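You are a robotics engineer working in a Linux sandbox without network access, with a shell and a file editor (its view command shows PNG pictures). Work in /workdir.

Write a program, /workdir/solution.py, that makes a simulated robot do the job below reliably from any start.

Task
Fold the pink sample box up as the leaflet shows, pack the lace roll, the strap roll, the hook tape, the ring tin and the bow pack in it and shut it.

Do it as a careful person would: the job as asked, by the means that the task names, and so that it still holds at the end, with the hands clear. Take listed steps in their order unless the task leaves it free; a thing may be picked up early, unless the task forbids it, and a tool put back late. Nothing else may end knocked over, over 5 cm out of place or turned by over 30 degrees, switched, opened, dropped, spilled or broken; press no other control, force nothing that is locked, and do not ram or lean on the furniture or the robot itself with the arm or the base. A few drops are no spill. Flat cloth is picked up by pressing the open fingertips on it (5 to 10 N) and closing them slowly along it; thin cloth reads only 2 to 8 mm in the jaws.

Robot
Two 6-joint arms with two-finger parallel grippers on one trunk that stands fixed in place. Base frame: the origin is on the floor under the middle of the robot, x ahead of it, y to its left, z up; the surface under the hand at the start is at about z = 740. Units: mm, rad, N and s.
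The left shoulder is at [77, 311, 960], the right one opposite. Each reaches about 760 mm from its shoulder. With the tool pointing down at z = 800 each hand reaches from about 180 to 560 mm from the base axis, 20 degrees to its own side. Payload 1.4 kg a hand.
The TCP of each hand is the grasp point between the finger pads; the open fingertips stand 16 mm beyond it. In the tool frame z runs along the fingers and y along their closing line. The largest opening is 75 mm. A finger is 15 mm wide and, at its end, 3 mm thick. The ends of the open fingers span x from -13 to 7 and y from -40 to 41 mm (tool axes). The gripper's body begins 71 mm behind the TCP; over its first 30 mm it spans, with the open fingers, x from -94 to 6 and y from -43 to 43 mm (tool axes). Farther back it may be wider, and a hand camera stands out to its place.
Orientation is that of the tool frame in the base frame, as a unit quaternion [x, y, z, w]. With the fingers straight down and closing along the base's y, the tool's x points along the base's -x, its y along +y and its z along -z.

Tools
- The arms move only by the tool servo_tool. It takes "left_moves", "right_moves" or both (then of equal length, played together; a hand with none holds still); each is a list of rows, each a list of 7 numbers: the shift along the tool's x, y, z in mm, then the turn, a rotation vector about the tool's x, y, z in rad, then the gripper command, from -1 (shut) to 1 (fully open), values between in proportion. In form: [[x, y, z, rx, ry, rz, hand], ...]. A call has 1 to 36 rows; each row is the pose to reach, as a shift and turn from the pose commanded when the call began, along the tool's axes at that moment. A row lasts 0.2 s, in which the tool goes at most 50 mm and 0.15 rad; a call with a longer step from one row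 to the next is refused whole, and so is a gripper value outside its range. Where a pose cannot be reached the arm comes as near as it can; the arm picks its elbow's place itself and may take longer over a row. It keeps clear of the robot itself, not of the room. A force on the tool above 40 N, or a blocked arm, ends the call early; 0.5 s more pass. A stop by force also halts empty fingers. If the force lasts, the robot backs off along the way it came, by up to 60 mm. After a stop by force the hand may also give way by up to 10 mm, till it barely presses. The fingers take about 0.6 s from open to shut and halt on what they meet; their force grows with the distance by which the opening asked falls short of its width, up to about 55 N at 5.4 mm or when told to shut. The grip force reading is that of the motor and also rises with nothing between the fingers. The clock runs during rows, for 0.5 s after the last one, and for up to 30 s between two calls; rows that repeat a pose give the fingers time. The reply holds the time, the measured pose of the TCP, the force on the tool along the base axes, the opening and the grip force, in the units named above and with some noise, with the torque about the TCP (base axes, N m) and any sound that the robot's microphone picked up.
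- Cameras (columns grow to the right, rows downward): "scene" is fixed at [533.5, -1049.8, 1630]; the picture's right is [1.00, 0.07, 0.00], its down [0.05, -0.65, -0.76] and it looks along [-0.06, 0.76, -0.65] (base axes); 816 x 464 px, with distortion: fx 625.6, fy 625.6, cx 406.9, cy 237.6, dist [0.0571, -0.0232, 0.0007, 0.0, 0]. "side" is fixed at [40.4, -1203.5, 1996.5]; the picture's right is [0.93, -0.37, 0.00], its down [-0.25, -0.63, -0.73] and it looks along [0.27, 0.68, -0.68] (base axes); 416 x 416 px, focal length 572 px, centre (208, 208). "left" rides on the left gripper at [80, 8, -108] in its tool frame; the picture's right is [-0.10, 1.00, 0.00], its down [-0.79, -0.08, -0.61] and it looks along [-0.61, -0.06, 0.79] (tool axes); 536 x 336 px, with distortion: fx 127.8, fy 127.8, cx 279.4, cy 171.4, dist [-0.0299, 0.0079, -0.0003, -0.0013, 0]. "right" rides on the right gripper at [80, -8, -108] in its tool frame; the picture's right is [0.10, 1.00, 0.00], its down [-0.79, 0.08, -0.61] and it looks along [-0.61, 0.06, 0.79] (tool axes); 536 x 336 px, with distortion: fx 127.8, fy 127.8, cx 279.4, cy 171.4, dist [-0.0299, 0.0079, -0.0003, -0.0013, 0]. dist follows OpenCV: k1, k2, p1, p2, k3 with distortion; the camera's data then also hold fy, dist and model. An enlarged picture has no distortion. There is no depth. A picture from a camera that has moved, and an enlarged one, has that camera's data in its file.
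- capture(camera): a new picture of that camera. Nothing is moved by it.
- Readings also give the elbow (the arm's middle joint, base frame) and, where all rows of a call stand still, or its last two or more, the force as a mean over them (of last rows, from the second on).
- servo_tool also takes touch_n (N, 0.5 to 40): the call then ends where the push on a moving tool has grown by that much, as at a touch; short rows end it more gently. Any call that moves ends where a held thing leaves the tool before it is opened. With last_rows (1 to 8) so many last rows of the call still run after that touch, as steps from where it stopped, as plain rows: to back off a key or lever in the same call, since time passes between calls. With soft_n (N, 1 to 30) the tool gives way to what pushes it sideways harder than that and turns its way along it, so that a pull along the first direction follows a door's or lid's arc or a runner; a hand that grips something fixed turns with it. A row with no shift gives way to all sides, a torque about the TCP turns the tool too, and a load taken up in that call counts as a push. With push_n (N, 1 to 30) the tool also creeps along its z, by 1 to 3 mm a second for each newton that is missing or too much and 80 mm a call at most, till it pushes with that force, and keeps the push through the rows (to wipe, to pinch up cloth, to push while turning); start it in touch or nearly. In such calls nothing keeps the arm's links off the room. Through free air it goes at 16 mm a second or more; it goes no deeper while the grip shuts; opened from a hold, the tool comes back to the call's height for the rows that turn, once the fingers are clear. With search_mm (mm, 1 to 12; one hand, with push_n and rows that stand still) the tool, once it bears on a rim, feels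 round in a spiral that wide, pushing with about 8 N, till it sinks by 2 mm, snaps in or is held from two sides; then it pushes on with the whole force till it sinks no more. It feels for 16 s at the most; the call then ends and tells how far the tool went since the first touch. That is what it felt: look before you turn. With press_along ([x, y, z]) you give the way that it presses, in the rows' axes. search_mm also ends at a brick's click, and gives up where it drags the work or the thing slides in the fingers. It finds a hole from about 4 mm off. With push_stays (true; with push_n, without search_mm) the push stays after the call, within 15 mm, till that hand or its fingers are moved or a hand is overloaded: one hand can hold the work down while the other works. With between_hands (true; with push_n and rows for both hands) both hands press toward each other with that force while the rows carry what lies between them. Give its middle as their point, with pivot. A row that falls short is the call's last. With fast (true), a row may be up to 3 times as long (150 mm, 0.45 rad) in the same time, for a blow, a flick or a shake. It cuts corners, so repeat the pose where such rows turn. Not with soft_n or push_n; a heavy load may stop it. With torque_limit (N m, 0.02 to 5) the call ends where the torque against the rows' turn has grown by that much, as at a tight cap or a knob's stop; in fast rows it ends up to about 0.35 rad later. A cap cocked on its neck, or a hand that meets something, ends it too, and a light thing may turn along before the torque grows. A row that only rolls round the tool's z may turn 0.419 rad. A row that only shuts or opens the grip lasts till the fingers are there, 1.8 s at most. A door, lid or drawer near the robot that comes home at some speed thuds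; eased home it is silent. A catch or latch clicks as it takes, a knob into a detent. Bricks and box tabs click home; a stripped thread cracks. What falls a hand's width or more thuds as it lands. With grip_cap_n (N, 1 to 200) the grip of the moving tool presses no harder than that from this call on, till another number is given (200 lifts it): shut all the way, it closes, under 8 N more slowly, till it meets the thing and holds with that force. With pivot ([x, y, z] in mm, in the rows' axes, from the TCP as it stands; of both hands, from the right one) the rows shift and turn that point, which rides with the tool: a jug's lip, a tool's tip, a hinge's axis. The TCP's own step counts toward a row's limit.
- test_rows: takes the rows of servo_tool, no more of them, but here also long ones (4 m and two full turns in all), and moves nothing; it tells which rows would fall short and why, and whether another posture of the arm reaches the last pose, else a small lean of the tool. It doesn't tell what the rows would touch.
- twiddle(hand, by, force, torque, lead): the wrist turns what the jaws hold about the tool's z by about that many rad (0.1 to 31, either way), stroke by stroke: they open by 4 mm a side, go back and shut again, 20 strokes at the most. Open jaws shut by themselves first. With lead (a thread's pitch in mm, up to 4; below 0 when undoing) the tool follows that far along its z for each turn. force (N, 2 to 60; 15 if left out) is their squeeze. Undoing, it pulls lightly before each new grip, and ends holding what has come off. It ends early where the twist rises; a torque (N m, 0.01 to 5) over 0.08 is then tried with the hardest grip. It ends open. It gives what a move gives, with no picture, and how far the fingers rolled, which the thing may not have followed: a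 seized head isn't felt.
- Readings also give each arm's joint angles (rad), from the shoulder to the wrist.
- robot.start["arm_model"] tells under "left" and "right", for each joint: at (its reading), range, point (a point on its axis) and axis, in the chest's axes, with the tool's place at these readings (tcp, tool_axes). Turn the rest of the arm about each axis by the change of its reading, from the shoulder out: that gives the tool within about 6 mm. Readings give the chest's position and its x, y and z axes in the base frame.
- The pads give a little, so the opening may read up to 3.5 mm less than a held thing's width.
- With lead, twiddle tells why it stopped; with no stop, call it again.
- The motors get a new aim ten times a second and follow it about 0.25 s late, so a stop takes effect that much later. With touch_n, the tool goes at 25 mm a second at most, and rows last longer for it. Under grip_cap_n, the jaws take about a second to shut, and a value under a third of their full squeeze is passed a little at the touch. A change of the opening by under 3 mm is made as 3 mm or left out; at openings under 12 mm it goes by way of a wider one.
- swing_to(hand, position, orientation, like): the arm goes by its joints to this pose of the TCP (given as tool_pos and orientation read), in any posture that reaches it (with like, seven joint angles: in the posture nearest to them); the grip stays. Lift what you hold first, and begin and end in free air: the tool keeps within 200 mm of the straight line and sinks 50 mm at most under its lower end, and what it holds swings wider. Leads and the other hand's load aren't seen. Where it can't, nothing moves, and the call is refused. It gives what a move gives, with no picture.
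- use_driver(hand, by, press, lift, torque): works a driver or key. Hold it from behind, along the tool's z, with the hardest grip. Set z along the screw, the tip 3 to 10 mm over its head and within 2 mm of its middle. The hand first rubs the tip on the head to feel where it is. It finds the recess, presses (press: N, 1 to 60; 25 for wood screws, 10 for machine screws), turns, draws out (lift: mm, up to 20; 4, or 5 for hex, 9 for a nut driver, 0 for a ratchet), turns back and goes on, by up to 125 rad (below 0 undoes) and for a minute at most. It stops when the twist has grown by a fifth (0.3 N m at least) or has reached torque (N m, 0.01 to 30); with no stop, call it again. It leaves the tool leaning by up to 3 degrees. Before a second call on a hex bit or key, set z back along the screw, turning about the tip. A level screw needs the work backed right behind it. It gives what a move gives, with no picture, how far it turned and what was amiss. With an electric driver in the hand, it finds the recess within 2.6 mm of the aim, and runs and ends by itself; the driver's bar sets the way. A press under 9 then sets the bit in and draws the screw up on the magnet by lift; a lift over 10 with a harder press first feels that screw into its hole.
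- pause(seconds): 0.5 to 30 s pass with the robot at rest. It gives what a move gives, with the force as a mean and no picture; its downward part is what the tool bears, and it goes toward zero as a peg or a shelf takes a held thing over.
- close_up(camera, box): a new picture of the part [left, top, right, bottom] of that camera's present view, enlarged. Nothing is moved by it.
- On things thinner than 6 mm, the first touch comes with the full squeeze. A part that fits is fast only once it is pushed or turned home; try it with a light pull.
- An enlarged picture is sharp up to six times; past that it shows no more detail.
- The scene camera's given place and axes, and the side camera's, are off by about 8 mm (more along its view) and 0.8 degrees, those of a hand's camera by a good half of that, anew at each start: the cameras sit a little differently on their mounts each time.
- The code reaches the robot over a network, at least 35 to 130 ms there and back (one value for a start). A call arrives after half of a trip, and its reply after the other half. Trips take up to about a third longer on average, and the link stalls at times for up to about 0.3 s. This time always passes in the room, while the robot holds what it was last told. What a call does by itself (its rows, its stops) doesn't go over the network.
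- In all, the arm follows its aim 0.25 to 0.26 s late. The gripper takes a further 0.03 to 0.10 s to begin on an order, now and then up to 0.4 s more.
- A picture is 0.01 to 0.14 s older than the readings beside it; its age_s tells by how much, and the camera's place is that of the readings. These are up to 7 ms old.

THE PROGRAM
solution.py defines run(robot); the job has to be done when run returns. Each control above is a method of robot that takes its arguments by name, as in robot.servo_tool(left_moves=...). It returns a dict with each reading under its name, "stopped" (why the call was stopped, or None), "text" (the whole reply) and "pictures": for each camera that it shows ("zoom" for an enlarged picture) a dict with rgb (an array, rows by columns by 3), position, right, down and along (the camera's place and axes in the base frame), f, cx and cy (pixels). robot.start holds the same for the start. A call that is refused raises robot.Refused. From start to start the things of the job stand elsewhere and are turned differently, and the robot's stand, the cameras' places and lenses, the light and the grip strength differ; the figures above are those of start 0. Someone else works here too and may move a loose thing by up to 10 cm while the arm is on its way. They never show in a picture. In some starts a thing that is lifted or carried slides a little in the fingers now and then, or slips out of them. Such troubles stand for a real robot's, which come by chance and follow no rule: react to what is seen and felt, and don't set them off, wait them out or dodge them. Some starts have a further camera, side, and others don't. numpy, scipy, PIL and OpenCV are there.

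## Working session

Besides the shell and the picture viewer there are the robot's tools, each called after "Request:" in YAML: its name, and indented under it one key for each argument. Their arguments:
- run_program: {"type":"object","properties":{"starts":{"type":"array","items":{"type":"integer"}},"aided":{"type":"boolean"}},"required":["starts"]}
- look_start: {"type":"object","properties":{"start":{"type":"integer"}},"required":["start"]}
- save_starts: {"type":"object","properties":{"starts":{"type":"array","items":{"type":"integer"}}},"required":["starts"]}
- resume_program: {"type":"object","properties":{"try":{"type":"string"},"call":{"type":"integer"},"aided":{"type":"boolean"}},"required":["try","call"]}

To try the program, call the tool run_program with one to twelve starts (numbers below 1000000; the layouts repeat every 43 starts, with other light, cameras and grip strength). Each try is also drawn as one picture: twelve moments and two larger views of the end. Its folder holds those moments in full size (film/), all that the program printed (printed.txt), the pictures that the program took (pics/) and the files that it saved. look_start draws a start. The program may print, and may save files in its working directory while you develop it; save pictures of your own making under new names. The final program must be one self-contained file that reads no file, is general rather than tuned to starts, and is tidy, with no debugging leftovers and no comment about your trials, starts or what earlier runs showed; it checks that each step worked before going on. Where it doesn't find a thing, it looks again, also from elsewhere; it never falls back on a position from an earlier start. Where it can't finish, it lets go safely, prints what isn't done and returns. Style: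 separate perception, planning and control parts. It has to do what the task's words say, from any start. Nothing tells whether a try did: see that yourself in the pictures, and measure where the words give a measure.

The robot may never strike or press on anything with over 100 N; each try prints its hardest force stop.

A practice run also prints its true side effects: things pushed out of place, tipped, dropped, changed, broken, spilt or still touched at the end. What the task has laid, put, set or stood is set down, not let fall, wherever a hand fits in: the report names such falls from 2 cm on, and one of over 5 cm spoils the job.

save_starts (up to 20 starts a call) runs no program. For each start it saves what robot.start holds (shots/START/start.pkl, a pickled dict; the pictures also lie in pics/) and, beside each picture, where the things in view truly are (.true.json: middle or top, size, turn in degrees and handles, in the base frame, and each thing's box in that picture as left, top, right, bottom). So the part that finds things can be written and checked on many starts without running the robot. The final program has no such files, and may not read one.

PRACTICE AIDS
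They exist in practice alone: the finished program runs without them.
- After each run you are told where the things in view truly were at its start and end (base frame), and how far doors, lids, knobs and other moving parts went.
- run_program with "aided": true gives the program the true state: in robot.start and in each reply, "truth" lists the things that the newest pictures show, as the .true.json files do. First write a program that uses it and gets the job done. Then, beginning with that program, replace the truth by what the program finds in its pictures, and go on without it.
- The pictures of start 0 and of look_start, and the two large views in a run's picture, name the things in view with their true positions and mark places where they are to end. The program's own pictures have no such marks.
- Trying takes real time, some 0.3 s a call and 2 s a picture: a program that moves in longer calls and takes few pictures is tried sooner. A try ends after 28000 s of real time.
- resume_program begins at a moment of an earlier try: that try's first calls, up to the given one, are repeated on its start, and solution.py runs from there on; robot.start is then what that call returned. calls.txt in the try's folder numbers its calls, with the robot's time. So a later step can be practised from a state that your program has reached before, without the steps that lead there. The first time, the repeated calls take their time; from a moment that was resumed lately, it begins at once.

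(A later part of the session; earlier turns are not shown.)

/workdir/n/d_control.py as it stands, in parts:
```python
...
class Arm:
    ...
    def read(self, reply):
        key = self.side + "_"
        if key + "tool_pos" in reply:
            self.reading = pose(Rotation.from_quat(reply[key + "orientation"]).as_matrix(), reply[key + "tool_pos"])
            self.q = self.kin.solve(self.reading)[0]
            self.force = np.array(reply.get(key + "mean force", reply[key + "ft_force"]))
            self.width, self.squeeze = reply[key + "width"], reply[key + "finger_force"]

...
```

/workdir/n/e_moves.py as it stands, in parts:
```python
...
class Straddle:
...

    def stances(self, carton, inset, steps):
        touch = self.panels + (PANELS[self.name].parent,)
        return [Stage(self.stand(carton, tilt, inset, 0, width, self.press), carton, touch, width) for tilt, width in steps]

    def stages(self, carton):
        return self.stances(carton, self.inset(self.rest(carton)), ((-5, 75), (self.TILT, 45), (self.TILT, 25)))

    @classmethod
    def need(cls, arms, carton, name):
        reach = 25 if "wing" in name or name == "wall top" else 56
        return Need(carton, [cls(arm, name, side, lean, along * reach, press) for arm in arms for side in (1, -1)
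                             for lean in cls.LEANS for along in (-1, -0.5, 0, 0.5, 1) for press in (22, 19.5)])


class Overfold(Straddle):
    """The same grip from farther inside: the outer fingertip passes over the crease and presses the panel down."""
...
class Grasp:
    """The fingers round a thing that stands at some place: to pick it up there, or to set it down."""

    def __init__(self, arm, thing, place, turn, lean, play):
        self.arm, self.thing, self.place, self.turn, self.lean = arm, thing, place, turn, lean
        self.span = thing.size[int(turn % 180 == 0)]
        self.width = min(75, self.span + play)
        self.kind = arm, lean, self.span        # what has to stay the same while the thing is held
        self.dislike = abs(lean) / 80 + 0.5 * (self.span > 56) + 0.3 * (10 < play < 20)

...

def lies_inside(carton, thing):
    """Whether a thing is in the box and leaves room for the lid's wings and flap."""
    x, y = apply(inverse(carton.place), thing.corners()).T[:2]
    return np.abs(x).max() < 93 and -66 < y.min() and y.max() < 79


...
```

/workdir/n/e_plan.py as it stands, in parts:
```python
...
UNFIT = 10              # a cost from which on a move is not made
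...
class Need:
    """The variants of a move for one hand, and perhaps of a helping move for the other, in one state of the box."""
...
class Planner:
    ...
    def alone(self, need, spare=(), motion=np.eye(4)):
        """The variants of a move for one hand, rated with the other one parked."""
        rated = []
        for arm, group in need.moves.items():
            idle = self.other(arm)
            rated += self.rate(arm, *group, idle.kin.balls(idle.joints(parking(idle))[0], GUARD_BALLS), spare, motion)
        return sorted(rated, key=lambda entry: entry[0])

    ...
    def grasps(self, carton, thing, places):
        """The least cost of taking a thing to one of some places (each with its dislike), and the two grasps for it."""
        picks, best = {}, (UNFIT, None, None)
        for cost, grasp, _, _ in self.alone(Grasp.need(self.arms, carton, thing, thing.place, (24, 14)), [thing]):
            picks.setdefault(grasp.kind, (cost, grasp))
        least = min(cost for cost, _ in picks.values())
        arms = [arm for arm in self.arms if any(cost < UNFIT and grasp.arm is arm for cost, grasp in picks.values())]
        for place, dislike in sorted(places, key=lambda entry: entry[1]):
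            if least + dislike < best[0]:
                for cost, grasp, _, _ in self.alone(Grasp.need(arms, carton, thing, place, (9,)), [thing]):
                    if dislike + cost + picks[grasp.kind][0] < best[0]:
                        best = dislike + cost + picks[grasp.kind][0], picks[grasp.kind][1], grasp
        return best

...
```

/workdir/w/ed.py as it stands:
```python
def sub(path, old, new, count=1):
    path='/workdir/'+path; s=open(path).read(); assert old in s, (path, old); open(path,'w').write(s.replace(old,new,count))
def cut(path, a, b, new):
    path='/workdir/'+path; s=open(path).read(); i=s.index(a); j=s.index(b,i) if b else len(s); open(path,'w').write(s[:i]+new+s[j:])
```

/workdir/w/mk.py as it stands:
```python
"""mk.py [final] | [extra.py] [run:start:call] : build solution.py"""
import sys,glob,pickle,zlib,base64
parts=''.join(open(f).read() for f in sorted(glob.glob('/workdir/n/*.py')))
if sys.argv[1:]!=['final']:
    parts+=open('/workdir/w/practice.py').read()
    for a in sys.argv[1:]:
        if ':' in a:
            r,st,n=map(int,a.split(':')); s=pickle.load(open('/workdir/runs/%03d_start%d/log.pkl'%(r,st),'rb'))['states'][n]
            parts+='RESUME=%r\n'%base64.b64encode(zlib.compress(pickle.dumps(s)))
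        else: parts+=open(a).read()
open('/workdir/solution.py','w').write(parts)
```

```bash
cd /workdir; python3 - <<'E'
exec(open('/workdir/w/ed.py').read())
cut('n/e_moves.py','''    @classmethod
    def need(cls, arms, carton, thing, place, plays):''','def lies_inside','''    @classmethod
    def need(cls, hands, carton, thing, place, plays):
        """`hands` are pairs of an arm and a lean."""
        return Need(carton, [cls(arm, thing, place, turn, lean, play) for arm, lean in hands
                             for turn in range(0, 360, 20 if thing.is_round else 90) for play in plays])


''')
sub('n/e_moves.py','''    def __init__(self, arm, thing, place, turn, lean, play):''','''    LEANS = -50, -43, -35, -24, -12, 0, 12, 24, 36

    def __init__(self, arm, thing, place, turn, lean, play):''')
sub('n/e_plan.py','''        for cost, grasp, _, _ in self.alone(Grasp.need(self.arms, carton, thing, thing.place, (24, 14)), [thing]):''','''        hands = list(itertools.product(self.arms, Grasp.LEANS))
        for cost, grasp, _, _ in self.alone(Grasp.need(hands, carton, thing, thing.place, (24, 14)), [thing]):''')
sub('n/e_plan.py','''        arms = [arm for arm in self.arms if any(cost < UNFIT and grasp.arm is arm for cost, grasp in picks.values())]
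''','''        hands = [hand for hand in hands if any(cost < least + 4 and kind[:2] == hand for kind, (cost, _) in picks.items())]
''')
sub('n/e_plan.py','Grasp.need(arms, carton, thing, place, (9,))','Grasp.need(hands, carton, thing, place, (9,))')
E
python3 w/mk.py; for n in 8 16; do (OMP_NUM_THREADS=1 timeout 550 python3 w/mock.py $n 2>&1 | grep -v "== state\|stroke" > w/mock$n.txt) & done; wait; tail -n 12 w/mock8.txt w/mock16.txt | cut -c1-180
```

```text
==> w/mock8.txt <==
386/742s >> raise_panel Straddle(l name=lid flap side=1 lean=0 along=0) 56 101.87878787878788 cost 0.2
413/791s >> crease_lid WingLift(l name=left lid wing side=-1 lean=-20 along=20.0 follow=0.5) Hold(r lean=12 spot=(0, 10) turn=90 tilt=0) cost 0.8
433/831s >> stand_lid LidPush(l name=back wall side=1 lean=0 along=-25) Hold(r lean=12 spot=(-20, -20) turn=150 tilt=-25) cost 1.5
451/872s >> transfer Grasp(l lean=-43 turn=180) Grasp(l lean=-43 turn=180) cost 3.0
472/914s >> transfer Grasp(l lean=0 turn=20) Grasp(l lean=0 turn=160) cost 0.0
492/955s >> transfer Grasp(r lean=0 turn=80) Grasp(r lean=0 turn=220) cost 0.2
512/992s >> transfer Grasp(r lean=-24 turn=100) Grasp(r lean=-24 turn=160) cost 2.0
530/1023s >> transfer Grasp(r lean=-35 turn=180) Grasp(r lean=-35 turn=180) cost 1.9
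548/1053s best_place from cost 4.3: (array([410.,   0.]), 40) [] 5s
548/1053s >> draw Clasp(r name=left side side=1 lean=0 along=0) cost 0.0
559/1072s >> shut_lid LidPush(l name=back wall side=1 lean=24 along=25) Tuck(r name=front wall side=-1 lean=-8 along=30) cost 2.3
cpu 52.73996353149414 calls 589 looks 66

==> w/mock16.txt <==
601/1107s >> transfer Grasp(r lean=0 turn=180) Grasp(r lean=0 turn=180) cost 0.0
620/1132s >> transfer Grasp(r lean=0 turn=180) Grasp(r lean=0 turn=180) cost 0.0
639/1157s >> transfer Grasp(r lean=0 turn=180) Grasp(r lean=0 turn=180) cost 0.0
Traceback (most recent call last):
  File "/workdir/w/mock.py", line 48, in <module>
    job.fold_and_pack(); print('cpu',time.time()-t,'calls',ns['LOG']['n'],'looks',ns['LOG']['looks'])
    ~~~~~~~~~~~~~~~~~^^
  File "sol", line 2426, in fold_and_pack
  File "sol", line 2471, in <lambda>
  File "sol", line 2575, in _
  File "sol", line 2414, in pack
Trouble: it does not get into the box
```

```bash
cd /workdir; mkdir -p w/mocks; cp solution.py w/sol_058.py; grep -n "def load" -A2 w/mock.py; nohup sh -c 'for n in 0 1 2 3 4 5 6 7 9 10 11 12 13 14 15 17 18 19; do OMP_NUM_THREADS=1 nice timeout 600 python3 w/mock.py $n 2>&1 | grep -v "== state\|stroke" > w/mocks/$n.txt; done' > /dev/null 2>&1 &
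cp w/mock8.txt w/mocks/8.txt; cp w/mock16.txt w/mocks/16.txt
```

```text
4:def load(extra=''):
5-    ns={}; exec(compile(''.join(open(f).read() for f in sorted(glob.glob('/workdir/n/*.py')))+open('/workdir/w/practice.py').read()+extra,'sol','exec'),ns); ns['LOG']['offline']=True; return ns
6-def truth(n):
```

Request:
run_program:
  starts: [0,8,3,5]
  aided: true

```text
start 0: the program ran to its end; ended at 1478 s after 920 calls; force stops 2, the hardest at 40 N; side effects: none; picture: runs/061_start0/film.png
truly, at the start (base frame, mm): pink sample box middle [466.0, 69.0, 741.0], turned -167.0 degrees; lace roll middle [466.0, 343.0, 752.0], turned 137.0 degrees; pink sample box inside top [467.0, 67.0, 743.0], turned -167.0 degrees; strap roll middle [613.0, 293.0, 749.0], turned 169.0 degrees; hook tape middle [696.0, -281.0, 754.0], turned 41.0 degrees; ring tin middle [546.0, -323.0, 750.0], turned -33.0 degrees; bow pack middle [530.0, -407.0, 751.0], turned -65.0 degrees; pink sample box right lid wing middle [400.0, -158.0, 741.0], turned to 0.0 degrees (shut 90.0, open 0.0); pink sample box right back ear middle [368.0, -60.0, 741.0], turned to 0.0 degrees (shut 90.0, open 0.0); pink sample box lid middle [511.0, -130.0, 741.0], turned to 0.0 degrees (shut 90.0, open 0.0); pink sample box lid flap middle [532.0, -222.0, 741.0], turned to 0.0 degrees (shut 90.0, open 0.0); pink sample box back wall middle [489.0, -33.0, 741.0], turned to -0.0 degrees (shut 90.0, open 0.0); pink sample box right side middle [345.0, 41.0, 741.0], turned to 0.0 degrees (shut 90.0, open 0.0); pink sample box inner wall middle [432.0, 220.0, 741.0], turned to 0.0 degrees (shut 90.0, open 0.0); pink sample box left lid wing middle [623.0, -107.0, 741.0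], turned to 0.0 degrees (shut 90.0, open 0.0); pink sample box wall top middle [438.0, 196.0, 741.0], turned to -0.0 degrees (shut 90.0, open 0.0)
truly, at the end (base frame, mm): pink sample box middle [409.0, -47.0, 742.0], turned -161.0 degrees; lace roll middle [466.0, 343.0, 752.0], turned 137.0 degrees; pink sample box inside top [409.0, -48.0, 743.0], turned -161.0 degrees; strap roll middle [613.0, 293.0, 749.0], turned 169.0 degrees; hook tape middle [696.0, -281.0, 754.0], turned 41.0 degrees; ring tin middle [561.0, -360.0, 750.0], turned -38.0 degrees; bow pack middle [530.0, -407.0, 751.0], turned -65.0 degrees; pink sample box right lid wing middle [384.0, -274.0, 759.0], turned to 88.4 degrees (shut 90.0, open 0.0); pink sample box right back ear middle [360.0, -148.0, 767.0], turned to 86.3 degrees (shut 90.0, open 0.0); pink sample box lid middle [475.0, -239.0, 741.0], turned to 0.0 degrees (shut 90.0, open 0.0); pink sample box inner wall middle [364.0, 83.0, 778.0], turned to 0.3 degrees (shut 90.0, open 0.0); pink sample box lid flap middle [506.0, -328.0, 742.0], turned to 0.1 degrees (shut 90.0, open 0.0); pink sample box back wall middle [443.0, -145.0, 742.0], turned to -0.0 degrees (shut 90.0, open 0.0); pink sample box wall top middle [367.0, 73.0, 755.0], turned to 52.2 degrees (shut 90.0, open 0.0); pink sample box left front ear middle [454.0, 57.0, 768.0], turned to 80.6 degrees (shut 90.0, open 0.0); pink sample box right side middle [310.0, -81.0, 764.0], turned to 82.7 degrees (shut 90.0, open 0.0)
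truly, parts that move: pink sample box right lid wing turns from 90 (shut) to 0 (open) degrees: 0 at the start, 0 to 155.1 on the way, 88.4 at the end; pink sample box right back ear turns from 90 (shut) to 0 (open) degrees: 0 at the start, -30.4 to 153.8 on the way, 86.3 at the end; pink sample box lid turns from 90 (shut) to 0 (open) degrees: 0 at the start, 0 to 0.7 on the way, 0 at the end; pink sample box lid flap turns from 90 (shut) to 0 (open) degrees: 0 at the start, 0 to 0.1 on the way, 0.1 at the end; pink sample box back wall turns from 90 (shut) to 0 (open) degrees: -0 at the start, -0.6 to 0.3 on the way, -0 at the end; pink sample box right side turns from 90 (shut) to 0 (open) degrees: 0 at the start, 0 to 148.9 on the way, 82.7 at the end; pink sample box inner wall turns from 90 (shut) to 0 (open) degrees: 0 at the start, -1.4 to 14.7 on the way, 0.3 at the end; pink sample box left lid wing turns from 90 (shut) to 0 (open) degrees: 0 at the start, 0 to 0.1 on the way, 0.1 at the end
bending up the right side: a move fell short: stopped in row 9 (left hand): the force on the tool passed its limit at 40 N (the readings are from after the stop); the commanded pose is now the measured one; trying again
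creasing the right side: a move fell short: stopped in row 7 (left hand): the force on the tool passed its limit at 40 N (the readings are from after the stop); the commanded pose is now the measured one; trying again
locking the front wall: the inner wall has not gone home; trying again
locking the front wall: the inner wall has not gone home; trying again
locking the front wall: the inner wall has not gone home; trying again
bending up the left lid wing: the box is not as expected; trying again
bending up the left lid wing: the fingers have missed the card; trying again
bending up the left lid wing: the fingers have missed the card; trying again
bending up the left lid wing: the fingers have missed the card; trying again
bending up the left lid wing: the fingers have missed the card; trying again
bending up the left lid wing: the fingers have missed the card; trying again
920/1478s FAILED bending up the left lid wing Trouble('it does not stay as it should')

start 8: the program ran to its end; ended at 1051 s after 642 calls; force stops 0; side effects: none; picture: runs/061_start8/film.png
truly, at the start (base frame, mm): pink sample box middle [437.0, 170.0, 741.0], turned 17.0 degrees; lace roll middle [688.0, 434.0, 752.0], turned 0.0 degrees; pink sample box inside top [436.0, 172.0, 743.0], turned 17.0 degrees; strap roll middle [524.0, 506.0, 749.0], turned -83.0 degrees; hook tape middle [338.0, -212.0, 754.0], turned -118.0 degrees; ring tin middle [365.0, -137.0, 750.0], turned -81.0 degrees; bow pack middle [412.0, -317.0, 751.0], turned -5.0 degrees; pink sample box left back ear middle [288.0, 232.0, 741.0], turned to 0.0 degrees (shut 90.0, open 0.0); pink sample box left side middle [318.0, 133.0, 741.0], turned to 0.0 degrees (shut 90.0, open 0.0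); pink sample box back wall middle [406.0, 270.0, 741.0], turned to -0.0 degrees (shut 90.0, open 0.0); pink sample box left front ear middle [350.0, 31.0, 741.0], turned to -0.0 degrees (shut 90.0, open 0.0); pink sample box left lid wing middle [266.0, 333.0, 741.0], turned to 0.0 degrees (shut 90.0, open 0.0); pink sample box lid middle [376.0, 364.0, 741.0], turned to -0.0 degrees (shut 90.0, open 0.0); pink sample box front wall middle [468.0, 71.0, 741.0], turned to -0.0 degrees (shut 90.0, open 0.0); pink sample box right back ear middle [524.0, 306.0, 741.0], turned to 0.0 degrees (shut 90.0, open 0.0); pink sample box wall top middle [476.0, 46.0, 741.0], turned to -0.0 degrees (shut 90.0, open 0.0)
truly, at the end (base frame, mm): pink sample box middle [443.0, 42.0, 742.0], turned 10.0 degrees; lace roll middle [688.0, 434.0, 752.0], turned 0.0 degrees; pink sample box inside top [443.0, 43.0, 743.0], turned 10.0 degrees; strap roll middle [524.0, 506.0, 749.0], turned -83.0 degrees; hook tape middle [323.0, -333.0, 754.0], turned -138.0 degrees; ring tin middle [502.0, -303.0, 750.0], turned -121.0 degrees; bow pack middle [412.0, -317.0, 751.0], turned -5.0 degrees; pink sample box lid middle [407.0, 242.0, 742.0], turned to -0.1 degrees (shut 90.0, open 0.0); pink sample box lid flap middle [390.0, 335.0, 742.0], turned to 0.0 degrees (shut 90.0, open 0.0); pink sample box left back ear middle [344.0, 112.0, 770.0], turned to 70.1 degrees (shut 90.0, open 0.0); pink sample box left lid wing middle [294.0, 224.0, 742.0], turned to 0.1 degrees (shut 90.0, open 0.0); pink sample box right lid wing middle [518.0, 265.0, 742.0], turned to 0.0 degrees (shut 90.0, open 0.0); pink sample box right back ear middle [508.0, 134.0, 768.0], turned to 87.7 degrees (shut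 90.0, open 0.0); pink sample box back wall middle [424.0, 144.0, 742.0], turned to 0.0 degrees (shut 90.0, open 0.0); pink sample box inner wall middle [470.0, -103.0, 762.0], turned to 1.5 degrees (shut 90.0, open 0.0); pink sample box left front ear middle [379.0, -54.0, 771.0], turned to 80.3 degrees (shut 90.0, open 0.0)
truly, parts that move: pink sample box left back ear turns from 90 (shut) to 0 (open) degrees: 0 at the start, -17.1 to 153.9 on the way, 70.1 at the end; pink sample box left side turns from 90 (shut) to 0 (open) degrees: 0 at the start, 0 to 143.6 on the way, 74.3 at the end; pink sample box back wall turns from 90 (shut) to 0 (open) degrees: -0 at the start, -0.9 to 0.6 on the way, 0 at the end; pink sample box left front ear turns from 90 (shut) to 0 (open) degrees: -0 at the start, -16.7 to 142.6 on the way, 80.3 at the end; pink sample box left lid wing turns from 90 (shut) to 0 (open) degrees: 0 at the start, 0 to 0.1 on the way, 0.1 at the end; pink sample box lid turns from 90 (shut) to 0 (open) degrees: -0 at the start, -0.2 to 0.6 on the way, -0.1 at the end; pink sample box front wall turns from 90 (shut) to 0 (open) degrees: -0 at the start, -2.8 to 0.8 on the way, -0 at the end; pink sample box right back ear turns from 90 (shut) to 0 (open) degrees: 0 at the start, -8.5 to 153.4 on the way, 87.7 at the end
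bending up the right side: a move fell short: stopped in row 6 (left hand): the arm was blocked (hand on something outside); the commanded pose is now the measured one; trying again
locking the front wall: the inner wall has not gone home; trying again
locking the front wall: the inner wall has not gone home; trying again
locking the front wall: the box is not as expected; trying again
locking the front wall: the box is not as expected; trying again
locking the front wall: the box is not as expected; trying again
locking the front wall: the box is not as expected; trying again
642/1050s FAILED locking the front wall Trouble('it does not stay as it should')

start 3: the program ran to its end; ended at 1318 s after 750 calls; force stops 1, the hardest at 65 N; side effects: none; picture: runs/061_start3/film.png
truly, at the start (base frame, mm): pink sample box middle [459.0, 14.0, 741.0], turned -174.0 degrees; lace roll middle [405.0, 261.0, 752.0], turned 75.0 degrees; pink sample box inside top [459.0, 12.0, 743.0], turned -174.0 degrees; strap roll middle [299.0, 207.0, 749.0], turned -148.0 degrees; hook tape middle [243.0, -223.0, 754.0], turned 6.0 degrees; ring tin middle [316.0, -343.0, 750.0], turned 70.0 degrees; bow pack middle [476.0, -453.0, 751.0], turned -45.0 degrees; pink sample box right front ear middle [325.0, 108.0, 741.0], turned to -0.0 degrees (shut 90.0, open 0.0); pink sample box right lid wing middle [366.0, -203.0, 741.0], turned to 0.0 degrees (shut 90.0, open 0.0); pink sample box right back ear middle [346.0, -101.0, 741.0], turned to 0.0 degrees (shut 90.0, open 0.0); pink sample box right side middle [336.0, 2.0, 741.0], turned to 0.0 degrees (shut 90.0, open 0.0); pink sample box front wall middle [449.0, 118.0, 741.0], turned to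 -0.0 degrees (shut 90.0, open 0.0); pink sample box wall top middle [447.0, 143.0, 741.0], turned to -0.0 degrees (shut 90.0, open 0.0); pink sample box lid middle [479.0, -189.0, 741.0], turned to 0.0 degrees (shut 90.0, open 0.0); pink sample box inner wall middle [444.0, 169.0, 741.0], turned to 0.0 degrees (shut 90.0, open 0.0); pink sample box lid flap middle [488.0, -283.0, 741.0], turned to 0.0 degrees (shut 90.0, open 0.0)
truly, at the end (base frame, mm): pink sample box middle [350.0, -94.0, 742.0], turned 169.0 degrees; lace roll middle [326.0, 414.0, 752.0], turned 94.0 degrees; pink sample box inside top [350.0, -96.0, 743.0], turned 169.0 degrees; strap roll middle [419.0, 445.0, 749.0], turned -147.0 degrees; hook tape middle [266.0, -447.0, 754.0], turned -105.0 degrees; ring tin middle [313.0, -444.0, 750.0], turned 69.0 degrees; bow pack middle [476.0, -453.0, 751.0], turned -45.0 degrees; pink sample box right back ear middle [257.0, -158.0, 767.0], turned to 86.2 degrees (shut 90.0, open 0.0); pink sample box left back ear middle [412.0, -189.0, 767.0], turned to 83.4 degrees (shut 90.0, open 0.0); pink sample box back wall middle [330.0, -197.0, 742.0], turned to -0.1 degrees (shut 90.0, open 0.0); pink sample box lid middle [311.0, -294.0, 741.0], turned to 0.1 degrees (shut 90.0, open 0.0); pink sample box left lid wing middle [406.0, -316.0, 759.0], turned to 89.6 degrees (shut 90.0, open 0.0); pink sample box right lid wing middle [198.0, -275.0, 742.0], turned to 0.1 degrees (shut 90.0, open 0.0); pink sample box right side middle [248.0, -74.0, 764.0], turned to 83.2 degrees (shut 90.0, open 0.0); pink sample box left side middle [452.0, -115.0, 764.0], turned to 83.6 degrees (shut 90.0, open 0.0); pink sample box inner wall middle [376.0, 37.0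, 780.0], turned to 0.1 degrees (shut 90.0, open 0.0)
truly, parts that move: pink sample box right front ear turns from 90 (shut) to 0 (open) degrees: -0 at the start, -22.3 to 142.1 on the way, 80.6 at the end; pink sample box right lid wing turns from 90 (shut) to 0 (open) degrees: 0 at the start, 0 to 0.1 on the way, 0.1 at the end; pink sample box right back ear turns from 90 (shut) to 0 (open) degrees: 0 at the start, -22.6 to 153.3 on the way, 86.2 at the end; pink sample box right side turns from 90 (shut) to 0 (open) degrees: 0 at the start, 0 to 146.1 on the way, 83.2 at the end; pink sample box front wall turns from 90 (shut) to 0 (open) degrees: -0 at the start, -1.4 to 86.8 on the way, 13.7 at the end; pink sample box wall top turns from 90 (shut) to 0 (open) degrees: -0 at the start, -0 to 120.7 on the way, 58.8 at the end; pink sample box lid turns from 90 (shut) to 0 (open) degrees: 0 at the start, 0 to 1 on the way, 0.1 at the end; pink sample box inner wall turns from 90 (shut) to 0 (open) degrees: 0 at the start, -1.7 to 14.6 on the way, 0.1 at the end
locking the front wall: the inner wall has not gone home; trying again
locking the front wall: a move fell short: stopped in row 2 (left hand): the force on the tool passed its limit at 65 N (the readings are from after the stop); the commanded pose is now the measured one; trying again
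locking the front wall: the inner wall has not gone home; trying again
bending up the right lid wing: the box is not as expected; trying again
bending up the right lid wing: the box is not as expected; trying again
bending up the right lid wing: the fingers have missed the card; trying again
bending up the right lid wing: the fingers have missed the card; trying again
bending up the right lid wing: the fingers have missed the card; trying again
bending up the right lid wing: the fingers have missed the card; trying again
750/1317s FAILED bending up the right lid wing Trouble('it does not stay as it should')

start 5: the program ran to its end; ended at 2171 s after 1380 calls; force stops 2, the hardest at 46 N; side effects: none; picture: runs/061_start5/film.png
truly, at the start (base frame, mm): pink sample box middle [464.0, 96.0, 741.0], turned 163.0 degrees; lace roll middle [644.0, 369.0, 752.0], turned 51.0 degrees; pink sample box inside top [463.0, 94.0, 743.0], turned 163.0 degrees; strap roll middle [501.0, 389.0, 749.0], turned 53.0 degrees; hook tape middle [448.0, -458.0, 754.0], turned -179.0 degrees; ring tin middle [441.0, -293.0, 750.0], turned -109.0 degrees; bow pack middle [557.0, -252.0, 751.0], turned -63.0 degrees; pink sample box right lid wing middle [295.0, -69.0, 741.0], turned to 0.0 degrees (shut 90.0, open 0.0); pink sample box lid middle [406.0, -99.0, 741.0], turned to -0.0 degrees (shut 90.0, open 0.0); pink sample box lid flap middle [379.0, -189.0, 741.0], turned to 0.0 degrees (shut 90.0, open 0.0); pink sample box right back ear middle [315.0, 32.0, 741.0], turned to 0.0 degrees (shut 90.0, open 0.0); pink sample box back wall middle [434.0, -4.0, 741.0], turned to -0.0 degrees (shut 90.0, open 0.0); pink sample box left lid wing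 middle [514.0, -134.0, 741.0], turned to 0.0 degrees (shut 90.0, open 0.0); pink sample box right side middle [345.0, 132.0, 741.0], turned to 0.0 degrees (shut 90.0, open 0.0); pink sample box left back ear middle [553.0, -39.0, 741.0], turned to 0.0 degrees (shut 90.0, open 0.0); pink sample box right front ear middle [375.0, 234.0, 741.0], turned to -0.0 degrees (shut 90.0, open 0.0)
truly, at the end (base frame, mm): pink sample box middle [426.0, -44.0, 741.0], turned 153.0 degrees; lace roll middle [463.0, -98.0, 755.0], turned 27.0 degrees; pink sample box inside top [425.0, -46.0, 743.0], turned 153.0 degrees; strap roll middle [529.0, 481.0, 749.0], turned 47.0 degrees; hook tape middle [448.0, -458.0, 754.0], turned -179.0 degrees; ring tin middle [360.0, -484.0, 750.0], turned -130.0 degrees; bow pack middle [541.0, -428.0, 751.0], turned -92.0 degrees; pink sample box lid flap middle [350.0, -192.0, 914.0], turned to -22.9 degrees (shut 90.0, open 0.0); pink sample box left lid wing middle [456.0, -200.0, 830.0], turned to 89.4 degrees (shut 90.0, open 0.0); pink sample box lid middle [362.0, -170.0, 824.0], turned to 69.0 degrees (shut 90.0, open 0.0); pink sample box right lid wing middle [282.0, -111.0, 830.0], turned to 88.0 degrees (shut 90.0, open 0.0); pink sample box left back ear middle [466.0, -149.0, 770.0], turned to 96.6 degrees (shut 90.0, open 0.0); pink sample box back wall middle [379.0, -137.0, 745.0], turned to 9.6 degrees (shut 90.0, open 0.0); pink sample box right front ear middle [392.0, 68.0, 772.0], turned to 77.6 degrees (shut 90.0, open 0.0); pink sample box inner wall middle [488.0, 76.0, 779.0], turned to 21.7 degrees (shut 90.0, open 0.0); pink sample box right back ear middle [317.0, -73.0, 771.0], turned to 96.9 degrees (shut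 90.0, open 0.0)
truly, parts that move: pink sample box right lid wing turns from 90 (shut) to 0 (open) degrees: 0 at the start, -0.1 to 154.4 on the way, 88 at the end; pink sample box lid turns from 90 (shut) to 0 (open) degrees: -0 at the start, -4 to 127.4 on the way, 69 at the end; pink sample box lid flap turns from 90 (shut) to 0 (open) degrees: 0 at the start, -79.9 to 110.6 on the way, -22.9 at the end; pink sample box right back ear turns from 90 (shut) to 0 (open) degrees: 0 at the start, -25.4 to 161.9 on the way, 96.9 at the end; pink sample box back wall turns from 90 (shut) to 0 (open) degrees: -0 at the start, -0.8 to 45.6 on the way, 9.6 at the end; pink sample box left lid wing turns from 90 (shut) to 0 (open) degrees: 0 at the start, 0 to 158.2 on the way, 89.4 at the end; pink sample box right side turns from 90 (shut) to 0 (open) degrees: 0 at the start, 0 to 147.1 on the way, 72.1 at the end; pink sample box left back ear turns from 90 (shut) to 0 (open) degrees: 0 at the start, -29.6 to 152.2 on the way, 96.6 at the end
bending up the right side: a move fell short: stopped in row 17 (left hand): the force on the tool passed its limit at 46 N (the readings are from after the stop); the commanded pose is now the measured one; trying again
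bending up the left side: a move fell short: stopped in row 9 (right hand): the arm was blocked (hand on something outside); the commanded pose is now the measured one; trying again
locking the front wall: a move fell short: stopped in row 2 (left hand): the held thing left the tool; the commanded pose is now the measured one; trying again
locking the front wall: a move fell short: stopped in row 2 (left hand): the force on the tool passed its limit at 44 N (the readings are from after the stop); the commanded pose is now the measured one; trying again
locking the front wall: the inner wall has not gone home; trying again
locking the front wall: the inner wall has not gone home; trying again
locking the front wall: the inner wall has not gone home; trying again
bending up the left lid wing: a move fell short: stopped in row 11 (right hand): the arm was blocked (hand on something outside); the commanded pose is now the measured one; trying again
packing the lace roll: the box is not as expected; trying again
packing the lace roll: the box is not as expected; trying again
packing the lace roll: the box is not as expected; trying again
packing the strap roll: the box is not as expected; trying again
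packing the strap roll: the box is not as expected; trying again
packing the strap roll: the box is not as expected; trying again
packing the strap roll: the strap roll is not where it should be; trying again
packing the strap roll: the box is not as expected; trying again
packing the strap roll: the box is not as expected; trying again
packing the strap roll: the box is not as expected; trying again
1380/2170s FAILED packing the strap roll Trouble('it does not get into the box')
```

```bash
cd /workdir; ls runs | tail -6; python3 w/lg.py 61 0 0 640 | cut -c1-420
```

```text
059_start8
060_start8
061_start0
061_start3
061_start5
061_start8
##### 061_start0

26 blank l False
67 things lace [-1.3 -0.4] 0.66; strap [-4.7 0.5] 0.72; hook [-1.7 -0.1] 0.76; ring [ 2.5 -1.4] 0.67; bow [ 0.5 -0.7] 1 0.86
67 >> raise_panel (l right side -1 L0 A56) 55 128 cost 0.4. {rs=5 !rs:-16} d3s15p128 66.5/15 57.1/7 =21;
85 NOTE ['stopped in row 9 (left hand): the force on the tool passed its limit at 40 N (the readings are from after the stop); the commanded pose is now the measured one']
85 TROUBLE a move fell short: stopped in row 9 (left hand): the force on the tool passed its limit at 40 N (the
85 83 l tip [ 78. -57. 2.] aim [ 78. -56. 3.] F [-1. 2. 21.] ask 75 w 75/0
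85 84 l tip [ 76. -56. 3.] aim [ 78. -56. 3.] F [ 0. 1. 21.] ask 18 w 62.5/12
85 85 l tip [110. -60. 20.] aim [110. -60. 20.] F [-2. 2. 1.] ask 18 w 44.9/0 {rs=28 !rs:-7} {rs=31}
102 things lace [-0.3 1.6] 0.62; strap [-1.7 -0.5] 0.51; hook [-1.7 -0.1] 0.29; ring [ 2.5 -1.4] 0.38; bow [4.3 1.2] 1 0.65 {rs=34}.
110 things hook [-1.7 -1.1] 0.75; ring [ 2. -1.9] 0.67
110 >> raise_panel (l right side -1 L-6 A56) 55 128 cost 0.7. {rs=63} d2s16p128 reached 62.4/10 25.2/0 25.1/0 =62;
127 >> overfold Overfold(l right side -1 L-8 A56) 88 cost 0.9. {rs=79 rbe=-7 !rbe:-7}
146 NOTE ['stopped in row 7 (left hand): the force on the tool passed its limit at 40 N (the readings are from after the stop); the commanded pose is now the measured one']
146 TROUBLE a move fell short: stopped in row 7 (left hand): the force on the tool passed its limit at 40 N (the
146 144 l tip [ 50. -54. 2.] aim [ 49. -56. 3.] F [-2. 0. 23.] ask 75 w 74.7/0
146 145 l tip [ 50. -57. 3.] aim [ 49. -56. 3.] F [ 4. -2. 21.] ask 45 w 44.5/0
146 146 l tip [ 75. -48. 11.] aim [ 75. -48. 11.] F [15. -9. 29.] ask 16 w 21.3/2 { !rbe:-6} { !rbe:-5}
163 things lace [-1.3 1.6] 0.62; strap [-2.7 -0.5] 0.53; hook [-1.7 -1.1] 0.29; ring [ 2. -1.9] 0.39; bow [4.2 2. ] 3 0.65. {rs=82 rbe=-3}
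171 things hook [-1.7 -1.1] 0.75; ring [ 1.5 -2.4] 0.67
171 best_place from cost 2.2: (array([390., 80.]), -150) [] 3s
171 >> draw Clasp(l right side -1 L0 A0) cost 0 { q0.99/111/0.15}.
182 >> overfold Overfold(l right side -1 L0 A0) 88 cost 0. {rfe=-8} {rs=87 rfe=-11 rbe=-9}
204 >> raise_panel (l left side 1 L0 A-56) 55 128 cost 0.5. {rfe=-9 ls=17} d3s16p128 65.0/15 53.5/0 =19; {ls=31} d2s16p128 64.2/16 49.5/1 39.4/15 =31; {ls=57} d2s16p128 reached 62.2/10 31.3/0 24.3/0 =58;
237 >> overfold Overfold(l left side 1 L0 A-28) 88 cost 0.3. {ls=81 lbe=-3} {ls=86 lfe=-4}
262 >> fold_ear Roll(l left front ear 1 L0 first=0) Hold(r L0 (40, 160) T300 t0) cost 0.. {lfe=82}
285 >> fold_ear Roll(r right back ear -1 L0 first=0) Hold(l L0 (-40, -150) T0 t0) cost 0.. {rbe=89}
309 best_place from cost 10: (array([390., 80.]), 170) [] 18s
309 >> draw Clasp(l left side 1 L-10 A0) cost 0. { E5,-4,0.4}
320 >> fold_ear Roll(l right front ear -1 L0 first=0) Hold(r L0 (-40, 160) T0 t0) cost 0.. {rfe=82}
343 >> fold_ear Roll(r left back ear 1 L0 first=0) Hold(l L0 (40, -150) T90 t0) cost 0.2.. {ls=83 lbe=86 E5,4,0.1}
365 >> raise_panel (l wall top 1 L0 A0) 20 100 cost 0. {wt=5 iw=5 !wt:-5,iw:+6} d3s16p100 66.3/14 56.1/7 =10; {wt=9 iw=8 !wt:-8,iw:+9} d2s16p100 65.5/14 53.5/6 =16; {wt=12 !wt:-9,iw:+10,lfe:+11} d2s18p100 65.2/16 50.7/7 44.1/16 =21;
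399 >> lock_front RollOver(l front wall 1 L0 A0) Hold(r L12 (20, 35) T330 t0) cost 1.7 {lfe=73 !wt:-10} { !wt:-9,iw:+8}
415 route right cost 22.9
423 TROUBLE the inner wall has not gone home
423 421 l tip [ 1. -62. 45.] aim [ 0. -62. 12.] F [ 3. -2. 21.] ask 23 w 22.6/0
423 422 l tip [ 1. -62. 45.] aim [ 0. -62. 8.] F [-3. -1. 19.] ask 23 w 22.6/0
423 423 l tip [ 1. -59. 46.] aim [ 0. -70. 10.] F [ 1. 0. 16.] ask 0 w 0/13 {fw=47 wt=24 iw=24 rfe=90 lfe=90 !wt:-32,iw:+23,rfe:+5} {wt=27 iw=27 rs=90 !wt:-28,iw:+26,rfe:+5}
438 things lace [-2.3 1.6] 0.61; strap [-2.7 -1.5] 0.54; hook [-1.7 -1.1] 0.28; ring [ 1.5 -2.4] 0.40; bow [4. 1.8] 3 0.64 {rfe=93 lfe=83 !wt:-29,iw:+25,rfe:+9} { !wt:-27,iw:+26,rfe:+9}
446 things hook [-1.7 -1.1] 0.75; ring [ 1. -2.9] 0.67
446 >> lock_front RollOver(l front wall 1 L0 A0) Hold(r L12 (20, 35) T330 t0) cost 1.9 {rfe=86 !wt:-27,iw:+26} {rbe=86 !wt:-28,iw:+25} {fw=35 wt=51 iw=52 rs=85 lfe=90 !fw:+20,wt:-7,iw:+51,lfe:+10} {rfe=82 !fw:+22,wt:-5,iw:+52,lfe:+10}
491 best_place from cost 2.2: (array([390., 40.]), -160) [] 26s
491 >> draw Clasp(l left side 1 L-30 A0) cost 0.5 {lfe=81 E5,-1,0.9 !fw:+20,wt:-8,iw:+50} {fw=32 !fw:+19,wt:-9,iw:+49}
502 >> lock_front RollOver(l front wall 1 L0 A0) Hold(r L12 (0, 35) T330 t-25) cost 1.3 {wt=35 iw=31 !fw:+17,iw:+29} {fw=21 wt=27 iw=23 !fw:+8,wt:-31,iw:+21} {fw=34 wt=18 iw=19 lfe=90 lbe=83 !fw:+21,wt:-42,iw:+18,lfe:+10} { !fw:+22,wt:-40,iw:+19,lfe:+10}
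550 >> lock_front RollOver(l front wall 1 L0 A-20) Hold(r L0 (-20, 35) T0 t-25) cost 1.4 {fw=25 wt=29 iw=32 lfe=81 !fw:+12,iw:+31} {fw=21 wt=24 iw=27 !fw:+8,wt:-36,iw:+26}
573 TROUBLE the inner wall has not gone home
573 571 l tip [ 23. -75. 3.] aim [ 20. -62. 12.] F [-1. -1. 3.] ask 23 w 22.6/0
573 572 l tip [ 23. -71. 3.] aim [ 20. -62. 8.] F [-0. -2. 1.] ask 23 w 22.6/0
573 573 l tip [ 21. -70. 9.] aim [ 20. -70. 10.] F [-1. 1. -1.] ask 0 w 0/13 {fw=50 rfe=90 lfe=90 !fw:+38,wt:-27,iw:+25,rfe:+9,lfe:+9} {fw=34 iw=24 rfe=86 E-5,0,1.2 !fw:+21,wt:-29,iw:+24,rfe:+5,lfe:+8}
588 things lace [-0.3 1.6] 0.62; strap [-1.7 -0.5] 0.54; hook [-1.7 -1.1] 0.16; ring [-4.4 12.9] 0.33; bow [5.8 0.7] 3 0.65 {lfe=87 !fw:+22,wt:-29,iw:+24,lfe:+6 q0.72/73/0.07} {fw=26 wt=27 iw=30 rfe=81 ls=80 !fw:+13,wt:-25,iw:+30}
596 things hook [-0.7 -1.1] 0.75; ring [ 2.1 -1.6] 0.61
596 >> lock_front RollOver(l front wall 1 L0 A-20) Hold(r L12 (20, 35) T330 t-25) cost 1.3 {fw=20 lfe=83 !fw:+7} {fw=17 wt=22 iw=27 !wt:-30,iw:+27}
622 TROUBLE the inner wall has not gone home
622 620 l tip [ 24. -76. 4.] aim [ 20. -62. 12.] F [ 4. -8. 5.] ask 23 w 22.3/0
622 621 l tip [ 22. -69. 4.] aim [ 20. -62. 8.] F [-0. 0. 2.] ask 23 w 22.5/0
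622 622 l tip [ 21. -74. 7.] aim [ 20. -70. 10.] F [-1. 3. -1.] ask 0 w 0/4 {fw=90 wt=90 iw=90 rfe=90 lfe=90 !fw:+77,wt:+38,iw:+90,rfe:+9} {BAD wt=94 iw=94 !fw:+79,wt:+42,iw:+93,rfe:+9 q0.90/111/0.24}
637 things lace [-1.3 2.6] 0.62; strap [-2.7 0.5] 0.53; hook [-0.7 -1.1] 0.16; ring [-8.5 19.2] 0.27; bow [3.7 1.5] 3 0.66
```

```bash
cd /workdir; python3 w/lg.py 61 8 0 520 | grep -v things | cut -c1-330;  python3 w/lg.py 61 3 0 520 | grep -v things | cut -c1-330
```

```text
##### 061_start8

66 >> raise_panel (l left side -1 L0 A0) 55 128 cost 0. {ls=11 !ls:+5} d3s15p128 66.2/13 42.5/0 =6; {ls=26} d2s15p128 66.9/16 49.5/5 =22; {ls=31} d2s15p128 63.6/10 38.5/13 38.3/12 =31; {ls=62} d2s16p128 reached 39.6/6 22.2/0 22.2/0 =62;
112 >> overfold Overfold(l left side -1 L0 A28) 88 cost 0.1. {ls=78} {ls=82} {lfe=-3 lbe=-3}
145 >> raise_panel (l right side 1 L0 A-56) 55 128 cost 1.7. {rs=4 ls=85 !rs:-6} d3s16p128 64.0/16 39.8/0 =10; {rs=24} d3s18p128 65.1/16 49.7/5 =24;
176 NOTE ['stopped in row 6 (left hand): the arm was blocked (hand on something outside); the commanded pose is now the measured one']
176 TROUBLE a move fell short: stopped in row 6 (left hand): the arm was blocked (hand on something outside); th
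176 174 l tip [77. 56. 3.] aim [75. 56. 3.] F [ 3. -1. 18.] ask 21 w 59.8/8
176 175 l tip [85. 51. 4.] aim [75. 56. 3.] F [ 5. -1. 15.] ask 21 w 36.3/13
176 176 l tip [103. 55. 17.] aim [103. 55. 17.] F [ 5. -0. 16.] ask 21 w 28.8/0 {rs=27 ls=82} {rs=29}
201 >> raise_panel (l right side 1 L6 A-56) 55 128 cost 1.3. {rs=62} d2s18p128 reached 55.2/4 24.4/0 24.2/0 =63;
218 >> overfold Overfold(l right side 1 L8 A0) 88 cost 1. {rs=86 rfe=-7 E6,5,0.6 !rs:+7,rfe:-7}
234 >> fold_ear Roll(l right back ear 1 L0 first=0) Hold(r L0 (-40, -150) T120 t0) cost 0 {rfe=-4 !rs:+5} {rs=83 ls=82 E3,5,0.3} {rs=79 rfe=-1 rbe=87}
255 >> fold_ear Roll(r left front ear -1 L-8 first=10) Hold(l L0 (-40, 160) T210 t0) cost 0.5.. {ls=87 lfe=84}
276 >> fold_ear Roll(l left back ear -1 L0 first=10) Hold(r L24 (-40, -150) T90 t0) cost 0.7 { q0.99/99/0.17}. {lbe=88}
297 best_place from cost 10: (array([350., 0.]), 10) ['hook tape', 'ring tin'] 35s
297 >> transfer Grasp(r L0 T100) Grasp(r L0 T80) cost 0.3 [0.89 hook [0.3 1.6] moved [ 1. -1.]] [0.93 hook [-0.2 1.8] moved [ 1. -1.]]
315 >> transfer Grasp(r L0 T120) Grasp(r L0 T80) cost 0.5 [0.82 ring [0.7 1.8] moved [ 0.5 -1.5]] [0.84 ring [-1.3 0.1] moved [-1.5 -0.5]]
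335 >> draw Clasp(l right side 1 L-20 A0) cost 0 { q0.94/98/0.13} { q0.95/99/0.15}
348 >> fold_ear Roll(r right front ear 1 L0 first=0) Hold(l L0 (40, 160) T210 t0) cost 0.. {rfe=81}
369 >> raise_panel (r wall top -1 L0 A0) 20 100 cost 0. {wt=6 iw=4 !rfe:+5} d3s18p100 66.0/16 54.8/3 =9; { !wt:-6,iw:+5,rfe:+11} d2s19p100 63.8/16 49.5/5 =14; {wt=11 iw=8 !wt:-7,iw:+7,rfe:+13} d2s19p100 64.5/16 46.2/5 =19; {lfe=81 !wt:-10,iw:+9,rfe:+13} d2s19p100 65.3/16 49.1/5 42.9/18 =24;
414 >> lock_front RollOver(r front wall -1 L0 A-20) Hold(l L24 (-20, 35) T240 t0) cost 1.6 {wt=14 rfe=72} {rs=82 lbe=85 E0,5,-0.1 !wt:-10,iw:+7,rs:-10,lbe:+5}
438 TROUBLE the inner wall has not gone home
438 436 r tip [ 10. -74. 6.] aim [ 20. -62. 12.] F [-3. -1. 3.] ask 23 w 23.8/0
438 437 r tip [ 16. -66. 6.] aim [ 20. -62. 8.] F [3. 0. 1.] ask 23 w 23.8/0
438 438 r tip [ 15. -71. 7.] aim [ 20. -70. 10.] F [ 0. 0. -1.] ask 0 w 0/0 {fw=48 wt=25 iw=25 rfe=89 lfe=90 !iw:+23,lfe:+10,lbe:+5} {fw=19 wt=11 iw=12 rs=79 rbe=85 !iw:+11,lfe:+10}
461 >> lock_front RollOver(r front wall -1 L0 A-20) Hold(l L24 (-20, 35) T240 t0) cost 1.7 {fw=8 wt=9 rs=76 rfe=74 lfe=80 !fw:+8,wt:-34} {wt=13 rs=81 lbe=83 E-2,6,-0.4 !fw:+10,wt:-30,iw:+14,rs:-12}
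485 TROUBLE the inner wall has not gone home
485 483 r tip [ 13. -74. 7.] aim [ 20. -62. 12.] F [-5. -3. 4.] ask 23 w 22/0
485 484 r tip [ 15. -71. 7.] aim [ 20. -62. 8.] F [-4. -3. 2.] ask 23 w 22.2/0
485 485 r tip [ 15. -72. 7.] aim [ 20. -70. 10.] F [ 3. 1. -0.] ask 0 w 0/39 {fw=48 wt=24 iw=24 rfe=90 lfe=90 !iw:+23,lfe:+9} {fw=43 !iw:+23,lfe:+8}
508 >> lock_front RollOver(r front wall -1 L0 A-20) Hold(l L24 (-20, 35) T240 t0) cost 1.7 {fw=39 wt=23 iw=23 rfe=82 ls=84 lfe=82 !fw:+39} {BAD fw=36 rs=83 lbe=80 !fw:+36,wt:-21,iw:+22,rs:-9 q0.83/125/0.23} {BAD fw=36 rs=81 !fw:+36,wt:-20,iw:+22,rs:-11 q0.81/109/0.27}
517 TROUBLE the box is not as expected
517 513 l tip [-20. 34. 12.] aim [-20. 35. 11.] F [-0. -0. 3.] ask 60 w 60.1/0
517 514 l tip [-19. 36. 5.] aim [-20. 35. 3.] F [-4. -2. 27.] ask 60 w 59.8/0
517 515 r tip [ 20. -187. 83.] aim [ 20. -190. 85.] F [ 3. 0. -1.] ask 0 w 7.5/0
##### 061_start3

60 blank r False
69 >> raise_panel (l right side -1 L-12 A56) 55 128 cost 0.9. {rs=19} d3s15p128 66.8/13 53.3/7 =20; {rs=32} d2s15p128 63.2/14 39.0/11 39.0/11 =30; {rs=61} d2s15p128 reached 64.0/11 24.7/0 24.4/0 =60;
108 >> overfold Overfold(l right side -1 L-16 A56) 88 cost 1.6. {rs=80 rbe=-5 !rbe:-6} {rs=85 rfe=-5}
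131 best_place from cost 70.8: (array([350., 80.]), -160) ['lace roll', 'strap roll'] 2s
131 >> transfer Grasp(l L0 T80) Grasp(l L0 T100) cost 0.4 [0.82 lace [3.2 1.1] moved [6. 1.]] [0.86 lace [ 1.2 -0.4] moved [-1. -3.]]
149 >> transfer Grasp(l L0 T100) Grasp(l L0 T100) cost 0.7 [0.82 strap [1.2 2. ] moved [3. 2.]] [0.82 strap [2.7 0.4] moved [ 4. -3.]]
166 >> draw Clasp(l right side -1 L10 A-30) cost 0 { q0.99/114/0.14}.
176 >> raise_panel (l left side 1 L0 A0) 55 128 cost 0.3. {ls=9 !ls:-10} d3s15p128 65.3/13 47.6/0 =20; {ls=26} d2s16p128 61.9/10 45.0/7 =30; {ls=57} d2s16p128 reached 62.4/11 31.2/0 21.3/0 =60;
210 >> overfold Overfold(l left side 1 L0 A0) 88 cost 0.1. {ls=77 lbe=-7 !lbe:-7} {ls=88 lfe=-4 lbe=-2 E5,0,1.2}
237 >> fold_ear Roll(l left front ear 1 L0 first=0) Hold(r L0 (-40, 160) T330 t0) cost 0.. {ls=84 lfe=82}
257 >> fold_ear Roll(r right back ear -1 L0 first=10) Hold(l L0 (-40, -150) T0 t0) cost 0.8.. {rbe=86}
280 best_place from cost 10: (array([370., 40.]), 170) ['hook tape'] 25s
280 >> transfer Grasp(r L24 T160) Grasp(r L24 T80) cost 1.3 [0.82 hook [ 3.5 -1.2] moved [ 1. -1.]] [0.90 hook [ 5.4 -0.5] moved [0. 1.]]
298 >> draw Clasp(l left side 1 L-20 A0) cost 0..
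312 >> fold_ear Roll(l right front ear -1 L0 first=0) Hold(r L0 (-40, 160) T0 t0) cost 0.. {rfe=82}
335 >> fold_ear Roll(r left back ear 1 L0 first=0) Hold(l L0 (40, -150) T60 t0) cost 0.1. { q0.95/123/0.13} {lbe=85}
355 >> raise_panel (l wall top 1 L0 A0) 20 100 cost 0. {wt=8 iw=6 !iw:+7} d3s16p100 68.9/12 59.8/7 =11; {wt=12 !wt:-7,iw:+8,lfe:+11} d2s16p100 66.6/16 45.0/18 =18; {iw=10 !wt:-9,iw:+11,lfe:+12} d2s18p100 64.5/15 49.4/6 43.4/14 =22;
386 >> lock_front RollOver(l front wall 1 L0 A0) Hold(r L12 (0, 35) T330 t0) cost 1.9 {lfe=73 !wt:-9} { !wt:-9,iw:+9}
411 TROUBLE the inner wall has not gone home
411 409 l tip [ 1. -67. 44.] aim [ -0. -62. 12.] F [ 1. -3. 19.] ask 23 w 22.4/0
411 410 l tip [ 1. -66. 44.] aim [ -0. -62. 8.] F [ 2. -3. 18.] ask 23 w 22.4/0
411 411 l tip [ -1. -67. 45.] aim [ -0. -70. 10.] F [ 0. -0. 15.] ask 0 w 0/30 {fw=49 wt=28 iw=28 rfe=91 lfe=90 !wt:-28,iw:+26,rfe:+8} { !wt:-26,iw:+28,rfe:+8}
426 >> lock_front RollOver(l front wall 1 L0 A20) Hold(r L12 (20, 35) T300 t0) cost 1.7 {rfe=83 lfe=83 !wt:-27,iw:+26} { !wt:-27,iw:+26} {fw=35 wt=24 iw=25 rfe=92 lfe=90 lbe=78 E2,9,-0.4 !fw:+20,wt:-36,iw:+24,rfe:+12,lfe:+9,lbe:-6} {fw=30 rs=82 rfe=84 !fw:+17,wt:-37,iw:+24,lfe:+8,lbe:-5}
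473 >> lock_front RollOver(l front wall 1 L0 A20) Hold(r L12 (20, 35) T300 t0) cost 1.4 {fw=24 wt=26 iw=30 ls=80 lfe=83 !fw:+11,iw:+29,lbe:-5} {fw=21 wt=23 iw=27 rfe=81 !fw:+9,wt:-37,iw:+25,lbe:-5}
507 NOTE ['stopped in row 2 (left hand): the force on the tool passed its limit at 65 N (the readings are from after the stop); the commanded pose is now the measured one']
507 TROUBLE a move fell short: stopped in row 2 (left hand): the force on the tool passed its limit at 65 N (the
507 505 l tip [-22. -62. 36.] aim [-20. -65. 32.] F [ 2. -1. -0.] ask 0 w 2.6/15
507 506 l tip [-25. -73. 17.] aim [-20. -74. 12.] F [ 2. -1. 24.] ask 0 w 2.9/16
507 507 l tip [-22. -83. 4.] aim [-22. -83. 4.] F [-7. 3. -0.] ask 28 w 24.7/0
```

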